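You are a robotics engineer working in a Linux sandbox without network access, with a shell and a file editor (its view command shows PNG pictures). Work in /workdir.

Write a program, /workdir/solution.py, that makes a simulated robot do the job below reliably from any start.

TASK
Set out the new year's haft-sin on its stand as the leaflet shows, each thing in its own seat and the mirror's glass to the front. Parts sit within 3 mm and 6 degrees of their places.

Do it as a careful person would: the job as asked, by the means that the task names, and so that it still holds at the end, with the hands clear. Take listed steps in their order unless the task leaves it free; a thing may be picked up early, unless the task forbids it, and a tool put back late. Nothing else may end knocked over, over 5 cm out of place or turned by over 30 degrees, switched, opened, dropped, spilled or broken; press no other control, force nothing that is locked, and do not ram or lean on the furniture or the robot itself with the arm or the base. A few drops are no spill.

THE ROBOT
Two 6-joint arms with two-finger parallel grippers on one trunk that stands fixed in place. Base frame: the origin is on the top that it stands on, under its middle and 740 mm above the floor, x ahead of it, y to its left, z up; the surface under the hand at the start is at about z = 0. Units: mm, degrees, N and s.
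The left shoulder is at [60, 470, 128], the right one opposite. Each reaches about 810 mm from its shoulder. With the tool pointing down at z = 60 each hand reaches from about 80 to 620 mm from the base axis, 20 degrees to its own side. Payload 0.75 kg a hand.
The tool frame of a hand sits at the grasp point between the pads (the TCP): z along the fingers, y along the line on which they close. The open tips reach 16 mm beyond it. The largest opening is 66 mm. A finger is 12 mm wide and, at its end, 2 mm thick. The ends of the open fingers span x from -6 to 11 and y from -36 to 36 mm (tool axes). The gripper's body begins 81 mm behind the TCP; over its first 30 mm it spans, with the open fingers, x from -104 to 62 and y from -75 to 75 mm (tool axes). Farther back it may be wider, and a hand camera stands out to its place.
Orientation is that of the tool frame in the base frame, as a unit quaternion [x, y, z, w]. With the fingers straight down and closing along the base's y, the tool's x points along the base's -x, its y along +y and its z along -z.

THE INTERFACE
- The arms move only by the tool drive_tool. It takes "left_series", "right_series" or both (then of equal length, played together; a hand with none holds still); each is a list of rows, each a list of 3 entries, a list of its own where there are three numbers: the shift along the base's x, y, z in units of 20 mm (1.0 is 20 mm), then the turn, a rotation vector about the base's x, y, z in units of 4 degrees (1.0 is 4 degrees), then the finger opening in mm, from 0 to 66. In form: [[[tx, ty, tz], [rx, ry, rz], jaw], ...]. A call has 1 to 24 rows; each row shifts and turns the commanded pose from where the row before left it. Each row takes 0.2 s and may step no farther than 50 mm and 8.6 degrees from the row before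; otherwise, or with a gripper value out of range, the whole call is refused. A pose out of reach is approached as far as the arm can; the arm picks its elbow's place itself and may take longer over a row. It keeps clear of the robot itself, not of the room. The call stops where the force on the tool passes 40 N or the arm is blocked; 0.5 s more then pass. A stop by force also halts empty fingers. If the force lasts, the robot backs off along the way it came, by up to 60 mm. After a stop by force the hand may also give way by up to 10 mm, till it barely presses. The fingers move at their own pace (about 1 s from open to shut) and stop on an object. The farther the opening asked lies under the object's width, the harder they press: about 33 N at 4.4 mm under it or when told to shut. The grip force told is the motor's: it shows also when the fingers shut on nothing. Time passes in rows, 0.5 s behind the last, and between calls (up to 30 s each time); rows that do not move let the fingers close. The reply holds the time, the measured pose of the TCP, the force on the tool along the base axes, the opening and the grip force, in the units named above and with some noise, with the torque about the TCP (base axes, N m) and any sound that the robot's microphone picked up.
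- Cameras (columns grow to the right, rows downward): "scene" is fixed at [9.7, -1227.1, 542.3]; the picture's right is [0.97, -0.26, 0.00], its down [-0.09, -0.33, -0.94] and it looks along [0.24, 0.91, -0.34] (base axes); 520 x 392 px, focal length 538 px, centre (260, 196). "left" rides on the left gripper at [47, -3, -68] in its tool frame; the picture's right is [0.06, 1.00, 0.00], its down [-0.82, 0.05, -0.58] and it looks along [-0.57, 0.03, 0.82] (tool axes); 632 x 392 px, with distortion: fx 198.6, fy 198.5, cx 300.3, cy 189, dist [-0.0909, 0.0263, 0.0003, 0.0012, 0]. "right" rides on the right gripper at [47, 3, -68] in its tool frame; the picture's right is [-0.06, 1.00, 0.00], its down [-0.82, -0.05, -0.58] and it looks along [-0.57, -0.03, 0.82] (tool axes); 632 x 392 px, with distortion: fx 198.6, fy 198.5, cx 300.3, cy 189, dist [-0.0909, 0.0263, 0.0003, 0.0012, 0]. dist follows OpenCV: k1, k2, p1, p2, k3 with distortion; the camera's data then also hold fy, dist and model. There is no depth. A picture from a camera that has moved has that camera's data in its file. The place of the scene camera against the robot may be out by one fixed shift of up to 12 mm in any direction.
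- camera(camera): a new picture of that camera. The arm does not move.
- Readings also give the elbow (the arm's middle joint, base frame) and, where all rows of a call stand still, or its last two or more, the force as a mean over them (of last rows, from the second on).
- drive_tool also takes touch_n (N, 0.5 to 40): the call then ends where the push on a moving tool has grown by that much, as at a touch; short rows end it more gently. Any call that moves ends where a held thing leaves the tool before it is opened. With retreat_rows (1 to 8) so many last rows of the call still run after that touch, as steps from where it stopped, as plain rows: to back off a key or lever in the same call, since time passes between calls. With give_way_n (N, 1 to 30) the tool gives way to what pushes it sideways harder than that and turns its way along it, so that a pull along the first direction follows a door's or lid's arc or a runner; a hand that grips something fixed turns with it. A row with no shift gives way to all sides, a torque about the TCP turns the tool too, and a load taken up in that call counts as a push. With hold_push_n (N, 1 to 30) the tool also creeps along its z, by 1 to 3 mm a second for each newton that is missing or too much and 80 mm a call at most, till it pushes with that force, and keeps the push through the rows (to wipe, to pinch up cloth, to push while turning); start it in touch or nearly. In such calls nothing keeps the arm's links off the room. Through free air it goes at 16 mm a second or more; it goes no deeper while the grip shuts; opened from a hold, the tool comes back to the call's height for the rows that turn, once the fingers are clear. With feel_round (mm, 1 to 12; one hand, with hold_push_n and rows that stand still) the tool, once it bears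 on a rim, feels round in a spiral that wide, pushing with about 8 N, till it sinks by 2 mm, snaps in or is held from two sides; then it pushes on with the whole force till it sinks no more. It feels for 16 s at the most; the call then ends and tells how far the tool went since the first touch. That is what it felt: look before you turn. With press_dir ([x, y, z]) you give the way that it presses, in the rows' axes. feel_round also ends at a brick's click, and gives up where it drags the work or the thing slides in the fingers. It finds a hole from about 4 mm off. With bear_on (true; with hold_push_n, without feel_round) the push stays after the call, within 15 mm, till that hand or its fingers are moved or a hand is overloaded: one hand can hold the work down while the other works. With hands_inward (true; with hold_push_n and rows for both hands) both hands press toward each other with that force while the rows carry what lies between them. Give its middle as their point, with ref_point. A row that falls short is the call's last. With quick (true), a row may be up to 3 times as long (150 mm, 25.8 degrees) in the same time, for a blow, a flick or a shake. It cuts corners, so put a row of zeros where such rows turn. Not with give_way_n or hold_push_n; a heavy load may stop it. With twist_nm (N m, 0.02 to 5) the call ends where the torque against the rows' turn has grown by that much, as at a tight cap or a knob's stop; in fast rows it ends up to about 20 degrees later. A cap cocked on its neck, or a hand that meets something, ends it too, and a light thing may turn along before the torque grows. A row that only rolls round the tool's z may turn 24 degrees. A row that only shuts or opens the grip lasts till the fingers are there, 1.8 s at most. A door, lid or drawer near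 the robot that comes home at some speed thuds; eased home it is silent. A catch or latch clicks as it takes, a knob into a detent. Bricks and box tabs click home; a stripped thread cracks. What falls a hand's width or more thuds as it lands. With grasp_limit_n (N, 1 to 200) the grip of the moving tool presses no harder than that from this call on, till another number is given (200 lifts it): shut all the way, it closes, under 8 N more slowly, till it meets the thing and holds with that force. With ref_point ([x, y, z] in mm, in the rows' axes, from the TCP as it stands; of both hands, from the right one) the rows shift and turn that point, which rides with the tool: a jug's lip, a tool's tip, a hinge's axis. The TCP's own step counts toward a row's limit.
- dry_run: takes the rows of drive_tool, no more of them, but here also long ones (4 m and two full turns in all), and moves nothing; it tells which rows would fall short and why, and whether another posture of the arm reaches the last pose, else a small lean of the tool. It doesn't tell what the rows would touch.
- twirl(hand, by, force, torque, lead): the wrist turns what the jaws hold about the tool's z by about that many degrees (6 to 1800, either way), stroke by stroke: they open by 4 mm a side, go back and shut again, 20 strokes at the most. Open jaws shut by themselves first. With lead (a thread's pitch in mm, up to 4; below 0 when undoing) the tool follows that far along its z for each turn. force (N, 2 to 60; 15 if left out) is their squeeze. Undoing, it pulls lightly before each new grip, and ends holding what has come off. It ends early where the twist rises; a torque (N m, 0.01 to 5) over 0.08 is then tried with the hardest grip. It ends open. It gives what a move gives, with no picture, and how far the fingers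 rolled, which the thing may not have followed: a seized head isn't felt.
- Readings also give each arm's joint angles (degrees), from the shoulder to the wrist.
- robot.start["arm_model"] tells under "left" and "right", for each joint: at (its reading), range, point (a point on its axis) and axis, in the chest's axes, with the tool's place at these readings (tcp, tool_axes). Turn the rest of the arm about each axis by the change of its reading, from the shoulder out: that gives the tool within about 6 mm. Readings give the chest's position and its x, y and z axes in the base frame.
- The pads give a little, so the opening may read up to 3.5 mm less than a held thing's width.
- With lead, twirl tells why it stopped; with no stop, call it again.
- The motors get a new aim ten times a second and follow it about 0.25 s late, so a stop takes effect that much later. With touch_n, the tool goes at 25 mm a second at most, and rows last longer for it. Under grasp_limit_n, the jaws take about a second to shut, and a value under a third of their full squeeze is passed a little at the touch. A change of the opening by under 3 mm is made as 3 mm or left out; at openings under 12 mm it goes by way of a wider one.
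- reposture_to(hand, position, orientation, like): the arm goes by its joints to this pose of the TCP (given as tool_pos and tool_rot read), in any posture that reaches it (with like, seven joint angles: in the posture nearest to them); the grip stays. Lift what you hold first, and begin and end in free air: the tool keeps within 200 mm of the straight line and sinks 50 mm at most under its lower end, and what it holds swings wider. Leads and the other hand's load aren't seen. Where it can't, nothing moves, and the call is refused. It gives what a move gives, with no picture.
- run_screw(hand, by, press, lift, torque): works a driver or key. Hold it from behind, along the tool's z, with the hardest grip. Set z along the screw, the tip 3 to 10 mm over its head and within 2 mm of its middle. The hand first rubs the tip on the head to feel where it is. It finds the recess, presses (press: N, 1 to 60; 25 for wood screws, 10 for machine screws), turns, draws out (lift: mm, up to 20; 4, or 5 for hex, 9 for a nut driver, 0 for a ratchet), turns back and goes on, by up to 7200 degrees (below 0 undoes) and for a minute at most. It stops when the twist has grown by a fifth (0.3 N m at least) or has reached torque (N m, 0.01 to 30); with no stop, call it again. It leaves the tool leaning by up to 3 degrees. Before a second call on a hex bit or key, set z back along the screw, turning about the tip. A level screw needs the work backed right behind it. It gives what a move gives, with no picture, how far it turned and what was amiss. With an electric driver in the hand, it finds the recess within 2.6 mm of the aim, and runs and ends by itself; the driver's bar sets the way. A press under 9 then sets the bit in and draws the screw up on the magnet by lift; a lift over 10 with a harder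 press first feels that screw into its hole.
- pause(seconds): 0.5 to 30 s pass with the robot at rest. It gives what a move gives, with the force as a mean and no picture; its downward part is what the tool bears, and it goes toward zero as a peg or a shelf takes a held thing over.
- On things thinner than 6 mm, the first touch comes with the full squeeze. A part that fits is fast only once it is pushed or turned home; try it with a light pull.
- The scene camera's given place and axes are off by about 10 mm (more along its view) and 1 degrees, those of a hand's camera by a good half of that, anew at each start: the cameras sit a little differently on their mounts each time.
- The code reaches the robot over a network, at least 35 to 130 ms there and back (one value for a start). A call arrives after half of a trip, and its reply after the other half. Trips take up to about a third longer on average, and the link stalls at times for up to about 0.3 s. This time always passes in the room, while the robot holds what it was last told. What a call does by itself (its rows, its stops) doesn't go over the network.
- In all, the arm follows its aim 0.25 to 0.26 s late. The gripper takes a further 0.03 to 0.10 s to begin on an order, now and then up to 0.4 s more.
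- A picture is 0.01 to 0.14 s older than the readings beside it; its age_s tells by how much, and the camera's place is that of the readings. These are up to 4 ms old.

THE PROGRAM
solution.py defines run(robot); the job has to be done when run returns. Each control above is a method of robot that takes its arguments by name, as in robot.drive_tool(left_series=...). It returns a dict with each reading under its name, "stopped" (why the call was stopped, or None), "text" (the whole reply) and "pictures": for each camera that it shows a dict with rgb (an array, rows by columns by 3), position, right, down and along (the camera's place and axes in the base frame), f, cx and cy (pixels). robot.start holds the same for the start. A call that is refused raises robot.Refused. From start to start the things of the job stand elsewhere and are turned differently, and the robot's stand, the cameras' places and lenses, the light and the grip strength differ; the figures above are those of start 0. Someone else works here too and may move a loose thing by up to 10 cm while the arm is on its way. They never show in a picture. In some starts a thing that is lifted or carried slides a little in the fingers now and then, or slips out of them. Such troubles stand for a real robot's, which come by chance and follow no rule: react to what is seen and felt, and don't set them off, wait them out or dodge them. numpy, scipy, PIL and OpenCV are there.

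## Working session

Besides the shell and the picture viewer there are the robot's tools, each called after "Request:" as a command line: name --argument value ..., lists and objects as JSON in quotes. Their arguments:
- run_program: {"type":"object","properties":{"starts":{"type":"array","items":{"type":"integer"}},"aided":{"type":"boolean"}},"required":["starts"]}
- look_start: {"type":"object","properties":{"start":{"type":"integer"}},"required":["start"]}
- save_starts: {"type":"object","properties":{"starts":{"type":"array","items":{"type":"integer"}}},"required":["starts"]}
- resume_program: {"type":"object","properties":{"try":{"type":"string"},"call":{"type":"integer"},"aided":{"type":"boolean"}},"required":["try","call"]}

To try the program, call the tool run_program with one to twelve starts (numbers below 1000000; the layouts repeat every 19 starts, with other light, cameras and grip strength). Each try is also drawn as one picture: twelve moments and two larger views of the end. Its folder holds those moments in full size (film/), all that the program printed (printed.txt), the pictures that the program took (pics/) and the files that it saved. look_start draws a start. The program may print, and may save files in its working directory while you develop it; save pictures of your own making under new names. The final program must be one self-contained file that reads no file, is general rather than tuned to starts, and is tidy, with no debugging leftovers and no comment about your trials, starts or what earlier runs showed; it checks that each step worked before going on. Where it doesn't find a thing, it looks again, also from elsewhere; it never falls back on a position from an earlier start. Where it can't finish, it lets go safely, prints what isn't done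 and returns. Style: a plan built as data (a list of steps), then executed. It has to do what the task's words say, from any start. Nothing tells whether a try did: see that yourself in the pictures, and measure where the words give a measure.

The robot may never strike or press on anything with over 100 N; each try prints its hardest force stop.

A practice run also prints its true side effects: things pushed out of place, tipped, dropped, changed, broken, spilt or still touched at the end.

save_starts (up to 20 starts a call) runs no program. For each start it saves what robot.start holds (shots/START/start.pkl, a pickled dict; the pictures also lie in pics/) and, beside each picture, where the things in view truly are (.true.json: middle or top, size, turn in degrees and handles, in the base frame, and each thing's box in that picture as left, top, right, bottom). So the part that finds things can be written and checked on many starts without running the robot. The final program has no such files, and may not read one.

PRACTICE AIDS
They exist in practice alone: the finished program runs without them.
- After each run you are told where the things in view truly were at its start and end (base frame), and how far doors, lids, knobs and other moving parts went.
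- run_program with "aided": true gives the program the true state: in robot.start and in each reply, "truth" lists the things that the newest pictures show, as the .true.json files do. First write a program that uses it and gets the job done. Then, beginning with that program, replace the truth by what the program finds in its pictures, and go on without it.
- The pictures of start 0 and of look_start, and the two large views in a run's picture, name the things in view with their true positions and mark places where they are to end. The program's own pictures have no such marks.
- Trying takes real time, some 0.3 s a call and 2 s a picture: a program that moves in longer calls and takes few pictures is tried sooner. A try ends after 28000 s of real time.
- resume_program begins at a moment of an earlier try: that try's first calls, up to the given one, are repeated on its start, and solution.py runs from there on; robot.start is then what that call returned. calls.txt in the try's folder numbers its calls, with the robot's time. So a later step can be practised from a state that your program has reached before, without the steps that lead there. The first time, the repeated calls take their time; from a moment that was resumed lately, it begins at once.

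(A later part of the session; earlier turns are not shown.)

View /workdir/v/a.png

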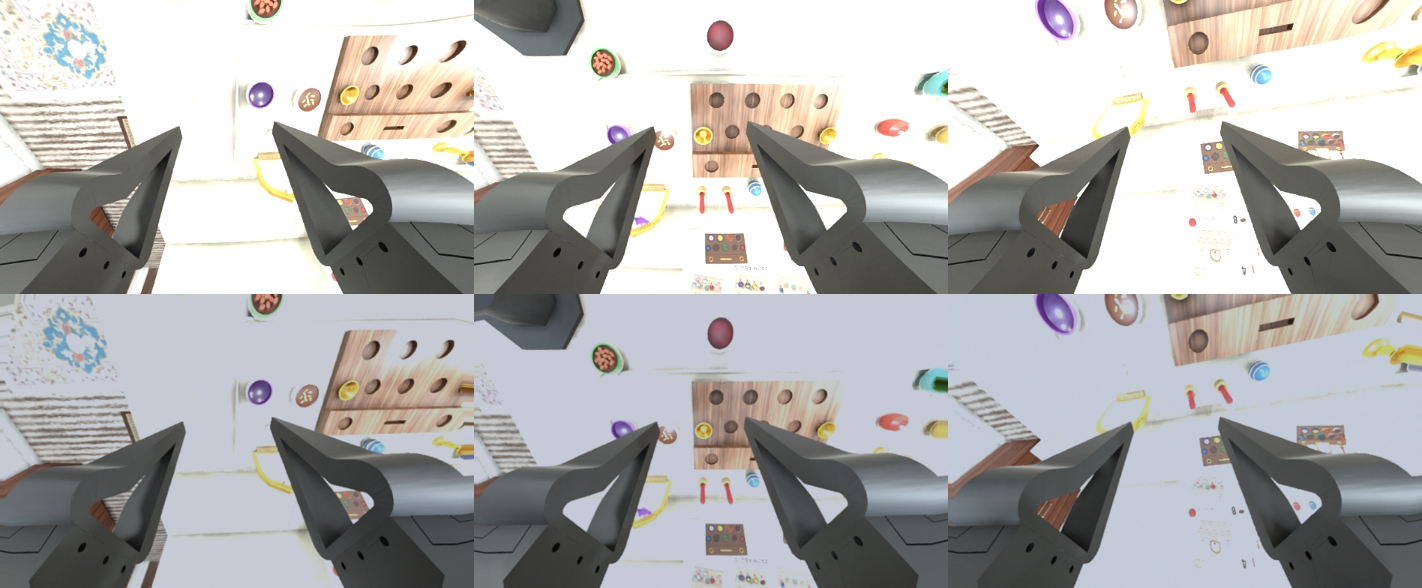

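```bash
cd /workdir; ls; wc -l src/*.py; ls runs | tail -12
```

```text
dev
keep
old
pics
runs
shots
solution.py
src
start0
tab.py
tab.txt
v
   137 src/a_geom.py
   243 src/b_shape.py
   278 src/c_view.py
   203 src/d_arm.py
   214 src/e_see.py
   190 src/f_plan.py
   201 src/g_work.py
   326 src/h_hand.py
   281 src/i_job.py
  2073 total
034_start41
034_start42
034_start44
034_start46
034_start47
035_start40
036_start59
036_start60
036_start61
036_start63
036_start65
036_start66
```

```bash
cd /workdir; cat src/a_geom.py src/b_shape.py src/c_view.py
```

```text
"""Sets out the haft-sin on its stand, step by step as the leaflet shows.

Each arm first calibrates itself and its camera on the stand and on its own
fingers.  Things are found by their colours, measured by fitting their outlines
to the hand cameras' pictures, and looked at again before they are gripped,
in the hand, and in their seats.  Units: mm, degrees, N.
"""
import copy
import itertools
from contextlib import suppress
from dataclasses import dataclass, field, replace
from functools import lru_cache

import cv2
import numpy as np
from scipy.optimize import least_squares
from scipy.spatial.transform import Rotation

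# ------------------------------------------------------------------ geometry

X, Y, Z = np.eye(3)
ORIGIN = np.zeros(3)


def turn(axis, degrees):
    """Rotation matrices about an axis, one for each angle given."""
    x, y, z = axis
    cross = np.array([[0, -z, y], [z, 0, -x], [-y, x, 0]])
    angle = np.radians(degrees)[..., None, None]
    return np.eye(3) + np.sin(angle) * cross + (1 - np.cos(angle)) * (cross @ cross)


def from_rotvec(vector):
    return Rotation.from_rotvec(vector, degrees=True).as_matrix()


def to_rotvec(matrix):
    return Rotation.from_matrix(matrix).as_rotvec(degrees=True)


def frame(position=(0, 0, 0), rotation=np.eye(3)):
    """4 x 4 poses from positions and rotation matrices."""
    batch = np.broadcast_shapes(np.shape(position)[:-1], np.shape(rotation)[:-2])
    pose = np.zeros(batch + (4, 4))
    pose[..., :3, :3], pose[..., :3, 3], pose[..., 3, 3] = rotation, position, 1
    return pose


inverse = np.linalg.inv
length = np.linalg.norm


def carry(pose, points):
    """Points given in a pose's own axes, in the axes that the pose is given in."""
    points = np.asarray(points, float)
    if points.ndim == 1:
        return pose[..., :3, :3] @ points + pose[..., :3, 3]
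    return points @ np.swapaxes(pose[..., :3, :3], -1, -2) + pose[..., None, :3, 3]


def shifted(pose, shift):
    return frame(shift) @ pose


def nudged(pose, step, pivot=ORIGIN):
    """The pose shifted by step[:3] and turned by step[3:] about a point of its own."""
    rotation = from_rotvec(step[..., 3:]) @ pose[..., :3, :3]
    return frame(carry(pose, pivot) + step[..., :3] - rotation @ pivot, rotation)


def offset(pose, origin, pivot=ORIGIN):
    """The step that nudges origin to pose."""
    turned = pose[..., :3, :3] @ np.swapaxes(origin[..., :3, :3], -1, -2)
    return np.concatenate([carry(pose, pivot) - carry(origin, pivot), to_rotvec(turned)], -1)


def angle_between(a, b):
    return np.degrees(np.arccos(np.clip(a @ b / length(a) / length(b), -1, 1)))


def righting(axis, to=Z):
    """The least rotation that lays one unit vector along another."""
    normal = np.cross(axis, to)
    if length(normal) < 1e-9:
        return np.eye(3) if axis @ to > 0 else turn(X, 180)
    return turn(normal / length(normal), angle_between(axis, to))


def pointing(heading, lean):
    """Tool rotation: fingers down, leaning by `lean` toward the compass `heading`."""
    return turn(Z, heading) @ turn(Y, 180 - np.asarray(lean, float))


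# ---------------------------------------------------------------- kinematics

UPPER_ARM = np.array([59.55, 0, 300])
FOREARM, HAND = 300.0, 199.7
JOINT_LOW = np.array([-165, -80, 32, -100, 18, -165])
JOINT_HIGH = np.array([165, 65, 172, 100, 121, 165])


class Linkage:
    """An arm's nominal geometry; `sense` is the way its waist and rolls count."""

    def __init__(self, shoulder, sense):
        self.shoulder, self.sense = np.array(shoulder, float), sense

    def forward(self, joints):
        waist, lift, elbow, roll, pitch, twist = np.moveaxis(joints, -1, 0)
        upper = turn(Z, self.sense * waist) @ turn(Y, lift)
        fore = upper @ turn(Y, elbow)
        hand = fore @ turn(Z, self.sense * roll) @ turn(Y, pitch) @ turn(Z, self.sense * twist)
        tip = self.shoulder + upper @ UPPER_ARM + fore[..., 2] * FOREARM + hand[..., 2] * HAND
        return frame(tip, hand)

    def elbow(self, joints):
        return self.shoulder + turn(Z, self.sense * joints[..., 0]) @ turn(Y, joints[..., 1]) @ UPPER_ARM

    def solve(self, pose):
        """Joint angles for tool poses; the elbow comes out straight beyond reach."""
        wrist = pose[..., :3, 3] - pose[..., :3, 2] * HAND - self.shoulder
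        upper = length(UPPER_ARM)
        kink = np.degrees(np.arctan2(UPPER_ARM[0], UPPER_ARM[2]))
        span = length(wrist, axis=-1).clip(10, upper + FOREARM - 1e-6)
        heading = np.degrees(np.arctan2(wrist[..., 1], wrist[..., 0]))
        slope = np.arctan2(length(wrist[..., :2], axis=-1), wrist[..., 2])
        at_shoulder = np.arccos((upper ** 2 + span ** 2 - FOREARM ** 2) / (2 * upper * span))
        at_elbow = np.arccos((upper ** 2 + FOREARM ** 2 - span ** 2) / (2 * upper * FOREARM))
        lift, elbow = np.degrees(slope - at_shoulder) - kink, 180 - np.degrees(at_elbow) + kink
        hand = np.swapaxes(turn(Z, heading) @ turn(Y, lift + elbow), -1, -2) @ pose[..., :3, :3]
        roll = np.degrees(np.arctan2(hand[..., 1, 2], hand[..., 0, 2]))
        pitch = np.degrees(np.arccos(hand[..., 2, 2].clip(-1, 1)))
        twist = np.degrees(np.arctan2(hand[..., 2, 1], -hand[..., 2, 0]))
        return np.stack([self.sense * heading, lift, elbow,
                         self.sense * roll, pitch, self.sense * twist], -1)


# -------------------------------------------------------------------- shapes

@dataclass(eq=False)
class Piece:
    """A convex part of a thing, or a flat patch (decal) on such a part."""
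    points: np.ndarray
    colour: str
    decals: list = field(default_factory=list)
    dark: bool = False      # it looks darker than whatever lies round it
    crisp: bool = True      # its border with the thing's other pieces shows
    floor: float = -np.inf  # its outline is only true above this height,
    mouth: float = 0        # or where it is seen through an opening of this radius there

    def faces(self, eye):
        a, b, c = self.points[np.arange(3) * len(self.points) // 3]
        return np.cross(b - a, c - a) @ (eye - a) > 0

    def shows(self, points, eye):
        shown = points[:, 2] > self.floor
        if self.mouth and eye[2] > self.floor:
            level = points + (eye - points) * (self.floor - points[:, 2:]) / (eye[2] - points[:, 2:])
            shown |= length(level[:, :2], axis=1) < self.mouth
        return shown


def sunk(shape, depth, mouth=0):
    """A shape whose lowest part is down in a seat."""
    return [replace(piece, floor=max(piece.floor, depth), mouth=mouth, decals=sunk(piece.decals, depth, mouth))
            for piece in shape]


def ring(radius, z, x=0.0, y=0.0, count=40):
    angles = np.arange(count) * 2 * np.pi / count
    return np.c_[x + radius * np.cos(angles), y + radius * np.sin(angles), np.full(count, z)]


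def lathed(colour, *profile, at=(0, 0), decals=(), **looks):
    """A piece turned about an upright axis through (radius, height) points."""
    return Piece(np.vstack([ring(*point, *at) for point in profile]), colour, list(decals), **looks)


def polygon(*corners):
    """Points along a polygon's sides, close enough together to be cut off behind a camera."""
    corners = np.array(corners, float)
    return np.vstack([np.linspace(a, b, int(length(b - a) / 10) + 1, endpoint=False)
                      for a, b in zip(corners, np.roll(corners, -1, 0))])


def rectangle(x0, x1, y0, y1, z):
    return polygon((x0, y0, z), (x1, y0, z), (x1, y1, z), (x0, y1, z))


def block(colour, x0, x1, y0, y1, z0, z1, decals=(), **looks):
    top = rectangle(x0, x1, y0, y1, z1)
    return Piece(np.vstack([rectangle(x0, x1, y0, y1, z0), top]), colour,
                 [Piece(top, colour), *decals], **looks)


def finger_shape(jaw, sections):
    """Both fingers from (z, x from, x to, inner y, outer y) cuts, y beyond the opening."""
    points = np.array([(x, jaw / 2 + y, z) for z, x0, x1, y0, y1 in sections
                       for x in (x0, x1) for y in (y0, y1)])
    return [Piece(points * [1, side, 1], "finger", dark=True, floor=sections[-1][0] + 2)
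            for side in (1, -1)]


def arch(x, *corners):
    """The corners of a pointed arch that faces the front, from its (y, z) corners on one side."""
    return np.array([(x, -y, z) for y, z in corners] + [(x, y, z) for y, z in corners[-2::-1]])


def mirror_shape():
    rim = [(49.3, 19), (49.3, 100.5), (35.3, 128), (0, 149.8)]
    glass = arch(-5.8, (41.3, 26), (41.3, 96.7), (29.5, 120), (0, 138.7))
    return [Piece(np.vstack([arch(x, *rim) for x in (-5.8, 5.8)]), "gold",
                  [Piece(glass, "any", floor=30)], floor=24)]


def garlic_shape():
    """Eight cloves under a neck."""
    angles = np.radians(np.linspace(-22.5, 22.5, 5))
    ridge = np.c_[np.cos(angles), np.sin(angles), 0 * angles] * (1 + 0.046 * np.cos(8 * angles))[:, None]
    profile = [(0, 0), (8.9, 0), (16.7, 5.6), (19.8, 14.3), (16.5, 25.1), (5.7, 32.6)]
    clove = np.vstack([radius * ridge + z * Z for radius, z in profile])
    return ([Piece(carry(frame(rotation=turn(Z, 45 * number)), clove), "lilac", crisp=False) for number in range(8)]
            + [lathed("lilac", profile[-1], (2.8, 40.2), crisp=False)])


def stand_shape():
    def hole(outline):
        return Piece(outline, "wood", dark=True)

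    board = [hole(ring(SEAT_RADIUS, BOARD_TOP, x, y)) for x, ys in BOWL_ROWS for y in ys]
    step = [hole(ring(SEAT_RADIUS, STEP_TOP, BACK_ROW, side * STICK_Y)) for side in (1, -1)]
    slot = hole(rectangle(BACK_ROW - 4.1, BACK_ROW + 4.1, -25.3, 25.3, STEP_TOP))
    cups = [lathed("gold", (8, 25), (20.2, 38), (20.2, 39.7), at=(0, side * CUP_Y), floor=36)
            for side in (1, -1)]
    return [block("wood", -108, 108, -168, 168, TRAY_TOP, BOARD_TOP, board, dark=True, floor=10),
            block("wood", 44.1, 108, -168, 168, BOARD_TOP, STEP_TOP, step + [slot], dark=True), *cups]


FINGERTIP = [(14.7, -1.0, 8.8, 0, 1.7), (-20, -13.9, 15.6, 3.6, 17.5)]
FINGER_PARTS = [[FINGERTIP[0], (-36, -19.8, 19, 5.2, 25)],
                [(-32, -19, 19, 4.8, 25), (-45, -24, 26, 5, 45), (-75, -34, 26, 6, 50)]]

# The stand, in its own axes: origin on the table under its middle, x to its back.
TRAY_TOP, BOARD_TOP, STEP_TOP = 6.0, 23.7, 41.5
FRONT_ROW, MIDDLE_ROW, BACK_ROW = -73.9, -3.9, 76.1
BOWL_ROWS = [(FRONT_ROW, (-114, -38, 38, 114)), (MIDDLE_ROW, (-76, 0, 76))]
SEAT_RADIUS, SEAT_DEPTH, STICK_Y, CUP_Y = 16.4, 8.5, 122.1, 142.0
STAND = stand_shape()


@dataclass(eq=False)
class Kind:
    """A kind of thing, in its own axes: origin under its foot, z up."""
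    name: str
    shape: list
    signs: list          # (colour, points) to know it by; "not red" is for points round it
    radius: float
    height: float
    hold: float          # the height at which it is gripped
    width: float         # how wide it is there
    squeeze: float       # the force that it is gripped with
    count: int = 1
    round: bool = True
    stands: bool = True  # without a holder or a seat
    spins: tuple = (0,)  # turns about its axis that make it look different
    holds: tuple = ()    # other heights at which it can be gripped once it has fallen

    @property
    def points(self):
        return np.vstack([piece.points for piece in self.shape])

    @property
    def body(self):
        """Signs that hold however it lies: points all through it, and its telling colours."""
        colours = {p.colour for piece in self.shape for p in (piece, *piece.decals)} - {"any", "white", "brown"}
        inner = np.vstack([0.8 * piece.points + 0.2 * piece.points.mean(0) for piece in self.shape])
        return [(" or ".join(sorted(colours)), inner[np.linspace(0, len(inner) - 1, 53).astype(int)])]

    def resting(self, rotation):
        """Its pose on a level floor, turned like this, with its middle over the origin."""
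        middle = rotation[:, 2] * self.height / 2
        return frame((-middle[0], -middle[1], -(self.points @ rotation[2]).min()), rotation)

    def rests(self):
        """A round thing's poses on a level floor: upright, and on each side that it may come to lie on."""
        radii, heights = length(self.points[:, :2], axis=1), self.points[:, 2]
        hull = cv2.convexHull(np.float32(np.c_[np.r_[radii, -radii], np.r_[heights, heights]]))[:, 0]
        tilts = {round(np.degrees(np.arctan2(up, out)) / 8) * 8
                 for out, up in np.roll(hull, -1, 0) - hull if up >= 0 and np.hypot(out, up) > 4.5}
        return [self.resting(turn(Z, heading) @ turn(Y, tilt))
                for tilt in tilts | {0} for heading in (range(0, 360, 10) if 0 < tilt < 175 else [0])]


def spots(*rings):
    return np.vstack([ring(radius, z, count=12 if radius > 5 else 3) for radius, z in rings])


def bowl(name, glaze, filling, height=34, *heap):
    rim = [Piece(ring(28.1, 34.2), glaze), Piece(ring(24.9, 34.2), filling, dark=filling in ("wine", "grass"))]
    shape = [lathed(glaze, (15.8, 0.3), (15.8, 9.8), crisp=False),
             lathed(glaze, (15.8, 9.8), (26.1, 17), (28.1, 22), (28.1, 34.2), decals=rim), *heap]
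    signs = [(filling, spots((5, 34), (18, 34))), (glaze, spots((26.5, 34))),
             ("not " + filling, spots((40, 34)))]
    return Kind(name, shape, signs, 28.3, height, hold=27, width=56.2, squeeze=28)


def egg(name, paint):
    heights, radii = [0, 4, 10, 17, 25, 33, 40, 45, 48], [7, 12, 16.8, 18.9, 18.7, 16.2, 13, 8.4, 2]
    cuts = [0, 14.8, 17.8, 22.7, 27.1, 34.3, 36.5, 48]
    shape = [lathed(colour, *[(np.interp(z, heights, radii), z)
                              for z in [low, high] + [z for z in heights if low < z < high]])
             for colour, low, high in zip([paint, "gold"] * 4, cuts, cuts[1:])]
    signs = [(paint, spots((2, 42), (9, 41))), ("not " + paint, spots((26, 28)))]
    return Kind(name, shape, signs, 19, 48, hold=20, width=37.8, squeeze=22)


APPLE = Kind("apple", [lathed("red", (8.7, 0), (17.9, 8.6), (21.2, 20), (19, 33)),
                       lathed("red", (19, 33), (10.6, 38.8)), lathed("any", (0.9, 36), (0.9, 42), dark=True)],
             [("red", spots((4, 30), (12, 28), (18, 24))), ("not red", spots((28, 22)))],
             21.3, 42, hold=27, width=41, squeeze=18)
GARLIC = Kind("garlic", garlic_shape(),
              [("lilac", spots((4, 24), (10, 20), (16, 16))), ("not lilac", spots((27, 16)))],
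              21, 40, hold=21.5, width=39, squeeze=18, spins=np.arange(0, 45, 7.5))
STICK = Kind("candlestick",
             [lathed("gold", (15.8, 0), (15.8, 8), crisp=False, decals=[Piece(ring(15.8, 8), "gold")]),
              lathed("gold", (7, 14), (8.1, 22), (6.2, 32), crisp=False),
              lathed("gold", (6.2, 32), (9.2, 41), (6, 46), crisp=False),
              lathed("gold", (17, 48.5), (17, 50.5)),
              lathed("gold", (10.6, 50.5), (10.6, 66.5), crisp=False,
                     decals=[Piece(ring(10.6, 66.5), "gold"), Piece(ring(6.9, 64.5), "any", dark=True)])],
             [("gold", spots((2, 25), (13, 50))), ("gold", spots((11, 4))), ("gold", spots((9, 65))),
< truncated lines 332-366 >
...se[:3, 3]

    @property
    def middle(self):
        return carry(self.pose, Z * self.kind.height / 2)

    @property
    def heights(self):
        return carry(self.pose, self.kind.points)[:, 2]

    @property
    def toppled(self):
        return bool(angle_between(self.pose[:3, 2], Z) > 20)


# ------------------------------------------------------------------ pictures

# Hue, saturation and value, with the table as white.
COLOURS = {
    "red": ((-10, 9), (0.42, 1), (0.45, 2)),
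    "gold": ((35, 52), (0.33, 1), (0.45, 2)),
    "green": ((110, 150), (0.16, 1), (0.5, 2)),
    "grass": ((72, 150), (0.28, 1), (0, 0.62)),
    "teal": ((175, 198), (0.2, 1), (0.45, 2)),
    "blue": ((212, 234), (0.2, 1), (0.4, 2)),
    "purple": ((254, 282), (0.22, 1), (0, 2)),
    "lilac": ((240, 310), (0.035, 0.16), (0.55, 2)),
    "pink": ((305, 352), (0.09, 0.3), (0.8, 2)),
    "wine": ((330, 351), (0.2, 0.7), (0, 0.75)),
    "brown": ((5, 26), (0.22, 0.7), (0, 0.85)),
    "wood": ((10, 27), (0.16, 0.8), (0, 1.0)),
    "white": ((0, 360), (0, 0.13), (0.8, 2)),
}
TONES = np.float32([[0.35, 1.2, 0.4], [0.45, -1.2, 0.4], [0.2, 0, -0.8]])  # brightness and two tints


def within(values, low, high):
    """1 between two bounds, fading to 0 a third beyond either."""
    return np.minimum(3 * values / max(low, 1e-6) - 2, 4 - 3 * values / high).clip(0, 1)


class View:
    """A hand camera's picture, undistorted, and the pose it was taken from."""

    BORDER = np.array([24, 16])

    def __init__(self, picture, joints, jaw):
        self.joints, self.jaw = joints, jaw
        self.pose = self.tool = None
        self.focal = np.array([picture["f"], picture.get("fy", picture["f"])])
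        centre = np.array([picture["cx"], picture["cy"]])
        self.centre = centre + self.BORDER
        raw = np.asarray(picture["rgb"], np.float32) / 255
        self.size = np.array(raw.shape[1::-1]) + 2 * self.BORDER
        lens = [np.c_[np.r_[np.diag(self.focal), [[0, 0]]], np.r_[c, 1]] for c in (centre, self.centre)]
        maps = cv2.initUndistortRectifyMap(lens[0], np.array(picture.get("dist", [0.] * 5), float),
                                           None, lens[1], tuple(self.size.tolist()), cv2.CV_32FC1)
        self.inside = cv2.remap(np.ones(raw.shape[:2], np.uint8), *maps, cv2.INTER_NEAREST)
        rgb = cv2.remap(raw, *maps, cv2.INTER_CUBIC, borderMode=cv2.BORDER_REPLICATE)
        rgb = cv2.GaussianBlur(rgb / self.white(raw), (0, 0), 0.6).clip(0.01, None)
        self.tones = rgb @ TONES
        self.hsv = cv2.cvtColor(rgb, cv2.COLOR_RGB2HSV).astype(np.float16)

    @staticmethod
    def white(raw):
        """The colour of the pale table and tray in this picture."""
        pixels = cv2.blur(raw, (5, 5))[::4, ::4].reshape(-1, 3)
        top, bottom = pixels.max(1), pixels.min(1)
        pale = (bottom > 0.68 * top) & (top > 0.55 * np.percentile(top, 95))
        if pale.sum() < 50:
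            return np.float32([0.8, 0.8, 0.8])
        unclipped = pale & (top < 0.97)
        tinted = pixels[unclipped if unclipped.sum() > 50 else pale]
        tint = np.median(tinted / tinted.mean(1, keepdims=True), 0)
        return (tint * np.median(pixels[pale].mean(1))).astype(np.float32)

    def like(self, colour, pixels):
        """How much each of these pixels looks like a named colour, from 0 to 1."""
        hue, saturation, value = np.moveaxis(lookup(self.hsv, pixels).astype(np.float32), -1, 0)
        (first, last), saturations, values = COLOURS[colour]
        off_hue = abs((hue - (first + last) / 2 + 180) % 360 - 180) - (last - first) / 2
        return (1 - off_hue / 8).clip(0, 1) * within(saturation, *saturations) * within(value, *values)

    def agreement(self, pixels, pieces):
        """From 0.4 to 1: whether each pixel has the colour of its piece."""
        colours, found = np.array([piece.colour for piece in pieces]), np.full(pixels.shape[:-1], 0.5)
        for colour in COLOURS.keys() & set(colours):
            found[..., colours == colour] = self.like(colour, pixels[..., colours == colour, :])
        return 0.4 + 0.6 * found

    def pixels(self, local):
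        """Pixels of points given in the camera's own axes."""
        return local[..., :2] / np.maximum(local[..., 2:], 1e-3) * self.focal + self.centre

    def project(self, points):
        return self.pixels(carry(inverse(self.pose), points))

    def on_level(self, pixels, height):
        """Where the rays through these pixels meet a level plane."""
        flat = (np.asarray(pixels, float) - self.centre) / self.focal
        rays = np.concatenate([flat, np.ones(flat.shape[:-1] + (1,))], -1) @ self.pose[:3, :3].T
        eye = self.pose[:3, 3]
        return eye + rays * (height - eye[2]) / np.minimum(rays[..., 2:], -1e-3)

    def hulls(self, shape, pose):
        """(piece, its hull in pixels, the hull's corners on the thing), back to front."""
        local = inverse(self.pose) @ pose
        eye = inverse(local)[:3, 3]
        for solid in sorted(shape, key=lambda s: -abs(s.points[:, 2].mean() - eye[2])):
            for piece in [solid] + [d for d in solid.decals if d.faces(eye)]:
                seen = carry(local, piece.points)
                ahead = seen[:, 2] > 3
                if ahead.sum() >= 3:
                    pixels = self.pixels(seen[ahead])
                    order = cv2.convexHull(pixels.astype(np.float32), returnPoints=False)[:, 0]
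                    yield piece, pixels[order], piece.points[ahead][order]

    def paint(self, hulls):
        """A picture of which hull lies on top at each pixel, counted from 1."""
        labels = np.zeros(self.size[::-1], np.uint8)
        for number, (_, pixels, _) in enumerate(hulls, 1):
            cv2.fillConvexPoly(labels, np.rint(pixels * 16).astype(np.int32), number % 256 or 1, shift=4)
        return labels

    def unhidden(self, bodies=()):
        """The pixels that neither the fingers nor these (shape, pose) bodies cover."""
        bodies = list(bodies) + [(finger_shape(self.jaw, part), self.tool) for part in FINGER_PARTS]
        covered = self.paint(h for shape, pose in bodies for h in self.hulls(shape, pose))
        free = (self.inside > 0) & (covered == 0)
        return cv2.erode(free.astype(np.uint8), np.ones((7, 7), np.uint8), borderValue=0)

    def outline(self, shape, pose, free, spacing=3.0):
        """Visible edge points on the thing, their outward normals and their pieces."""
        hulls = list(self.hulls(shape, pose))
        labels, local = self.paint(hulls), inverse(self.pose) @ pose
        found = [(np.zeros((0, 3)), np.zeros((0, 2)), np.zeros(0, object))]
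        for number, (piece, pixels, corners) in enumerate(hulls, 1):
            sides = np.roll(pixels, -1, 0) - pixels
            spans = length(sides, axis=1) + 1e-9
            along = np.arange(0, spans.sum(), spacing)
            side = np.searchsorted(np.cumsum(spans), along, side="right")
            part = (along - (np.cumsum(spans) - spans)[side]) / spans[side]
            after = (side + 1) % len(pixels)
            depth = carry(local, corners)[:, 2]
            weight = part / depth[after] / (part / depth[after] + (1 - part) / depth[side])
            points = corners[side] + (corners[after] - corners[side]) * weight[:, None]
            normals = sides[side, ::-1] * [1, -1] / spans[side, None]
            at = pixels[side] + sides[side] * part[:, None]
            inner = lookup(labels, at - 1.2 * normals).astype(int)
            outer = lookup(labels, at + 1.7 * normals)
            own = (inner >= number) & (inner <= number + len(piece.decals))
            keep = own & (outer < number) & (lookup(free, at) > 0) & piece.shows(points, inverse(local)[:3, 3])
            if not piece.crisp:
                keep &= outer == 0
            found.append((points[keep], normals[keep], np.full(keep.sum(), piece, object)))
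        return [np.concatenate(column) for column in zip(*found)]

    @lru_cache(maxsize=6)
    def slopes(self, blur):
        """The brightness's two slopes, and the products of the slopes of all three tones."""
        soft = cv2.GaussianBlur(self.tones, (0, 0), blur)
        across, down = (cv2.Sobel(soft, cv2.CV_32F, *way, scale=blur / 3) for way in ((1, 0), (0, 1)))
        products = [(a * b) @ np.ones(3, np.float32) for a, b in ((across, across), (across, down), (down, down))]
        return [across[..., 0].copy(), down[..., 0].copy(), *products]

    def contrast(self, pixels, normals, dark, blur):
        """How clearly an edge runs through each pixel, square to its normal, from 0 to 1."""
        at, (u, v) = pixels.astype(np.float32), normals.T.astype(np.float32)
        x, y, xx, xy, yy = (cv2.remap(image, at, None, cv2.INTER_LINEAR) for image in self.slopes(blur))
        square = (u * u * xx + 2 * u * v * xy + v * v * yy).clip(0)
        strength = np.where(dark, u * x + v * y, np.sqrt(square)) - np.sqrt((xx + yy - square).clip(0))
        return strength.clip(0) / (abs(strength) + 0.1)

    def edges(self, pixels, normals, dark, reach):
        """Distance along each normal to the likeliest edge, and that edge's strength."""
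        steps = np.arange(-reach - 1.5, reach + 1.51, 0.5)
        at = (pixels[:, None] + normals[:, None] * steps[:, None]).astype(np.float32)
        tones = cv2.remap(self.tones, at, None, cv2.INTER_LINEAR, borderMode=cv2.BORDER_REPLICATE)
        slope, steps = tones[:, 4:] - tones[:, :-4], steps[2:-2]
        slope = np.where(dark[:, None], slope[..., 0], length(slope, axis=2))
        middle = slope[:, 1:-1]
        peak = (middle >= slope[:, :-2]) & (middle > slope[:, 2:]) & (middle > 0.02)
        merit = peak * np.sqrt(middle.clip(0, 0.4)) * np.exp(-(steps[1:-1] / reach) ** 2)
        rows, best = np.arange(len(pixels)), merit.argmax(1) + 1
        before, top, after = (slope[rows, best + k] for k in (-1, 0, 1))
        finer = (0.25 * (before - after) / np.minimum(before - 2 * top + after, -1e-9)).clip(-0.5, 0.5)
        return steps[best] + finer, top * (merit.max(1) > 0)


def lookup(image, pixels):
    """The image's values at the nearest pixels; zero beyond its border."""
    column, row = np.moveaxis(np.rint(pixels).astype(int), -1, 0)
    inside = (column >= 0) & (column < image.shape[1]) & (row >= 0) & (row < image.shape[0])
    values = image[row * inside, column * inside]
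    values[~inside] = 0
    return values


@dataclass
class Fit:
    """A pose fitted to edges, what they tell of it, and how many agree in place and in colour."""
    pose: np.ndarray
    information: np.ndarray
    hits: int = 0
    share: float = 0.0
    merit: float = 0.0


def best_of(fits):
    return max(fits, key=lambda fit: fit.merit)


def surest(fit, freer):
    """A fit, unless one that was left more freedom is clearly better."""
    return freer if freer.merit > 1.12 * fit.merit + 3 else fit


def edge_scores(looks, shape, guess, poses, blur):
    """How well the outlines for poses near a guess lie on the pictures' edges."""
    scores = -1e-6 * length(offset(poses, guess), axis=1)
    for view, free in looks:
        points, normals, pieces = view.outline(shape, guess, free, spacing=2 + 2 * blur)
        if len(points):
            pixels = view.pixels(carry(inverse(view.pose) @ poses, points))
            dark = np.array([piece.dark for piece in pieces])
            scores += (view.contrast(pixels, normals, dark, blur) * lookup(free, pixels)
                       * view.agreement(pixels - 1.5 * normals, pieces)).sum(1)
    return scores


def area_scores(looks, shape, guess, poses, pivot):
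    """How many patches have the right colour, less those that don't, for a shape shifted from a guess."""
    scores = np.zeros(len(poses))
    for view, free in looks:
        hulls = list(view.hulls(shape, guess))
        labels = view.paint(hulls)[::3, ::3]
        shifts = view.project(carry(poses, pivot)) - view.project(carry(guess, pivot))
        for number, (piece, _, _) in enumerate(hulls, 1):
            if piece.colour not in ("any", "white"):
                pixels = 3 * np.argwhere(labels == number)[:, ::-1] + shifts[:, None]
                scores += ((view.like(piece.colour, pixels) - 0.4) * lookup(free, pixels)).sum(1)
    return scores


def ranked(looks, shape, guess, poses, blur):
    return poses[np.argsort(-edge_scores(looks, shape, guess, poses, blur))]


def lattice(spans, spacings):
    """Every step, in three shifts and three turns, on a grid within the spans."""
    counts = np.ceil(np.array(spans) / spacings - 0.25).astype(int)
    return np.array(list(itertools.product(*[range(-n, n + 1) for n in counts]))) * spacings


def fit_edges(looks, shape, guess, spread, reaches, anchor=None, pivot=ORIGIN):
    """Moves a shape till its outline lies on the edges in (view, free mask) looks.

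    `spread` tells how far, in three shifts and three turns about the pivot, the
    pose may stray from `anchor` (the guess, if none is given).
    """
    pose, prior = guess, np.diag(1 / np.square(np.array(spread, float)))
    anchor = guess if anchor is None else anchor
    for reach in reaches:
        marks = []
        for view, free in looks:
            points, normals, pieces = view.outline(shape, pose, free)
            if len(points):
                pixels = view.project(carry(pose, points))
                dark = np.array([piece.dark for piece in pieces])
                distance, strength = view.edges(pixels, normals, dark, reach)
                edge = (pixels * normals).sum(1) + distance
                coloured = view.agreement(pixels + normals * (distance[:, None] - 1.5), pieces)
                marks.append((view, points, normals, edge, np.minimum(strength / 0.12, 1), coloured))
        if not marks:
            return Fit(guess, np.zeros((6, 6)))
        for _ in range(3):
            information, pull = np.zeros((6, 6)), prior @ offset(anchor, pose, pivot)
            hits = total = merit = 0
            for view, points, normals, edge, weight, coloured in marks:
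                world = carry(pose, points)
                local = carry(inverse(view.pose), world)
                across = normals * view.focal / local[:, 2:]
                slope = np.c_[across, -(across * local[:, :2]).sum(1) / local[:, 2]] @ view.pose[:3, :3].T
                jacobian = np.c_[slope, np.radians(np.cross(world - carry(pose, pivot), slope))]
                error = edge - (view.pixels(local) * normals).sum(1)
                trust = weight / (1 + (error / (0.3 * reach)) ** 2) ** 2
                information += jacobian.T @ (jacobian * trust[:, None])
                pull += jacobian.T @ (trust * error)
                hits, total = hits + int(((abs(error) < 0.9) & (weight > 0)).sum()), total + len(error)
                merit += coloured @ (np.sqrt(weight) * np.exp(-error ** 2))
            pose = nudged(pose, np.linalg.solve(information + prior, pull), pivot)
    return Fit(pose, information, hits, hits / total, merit)
```

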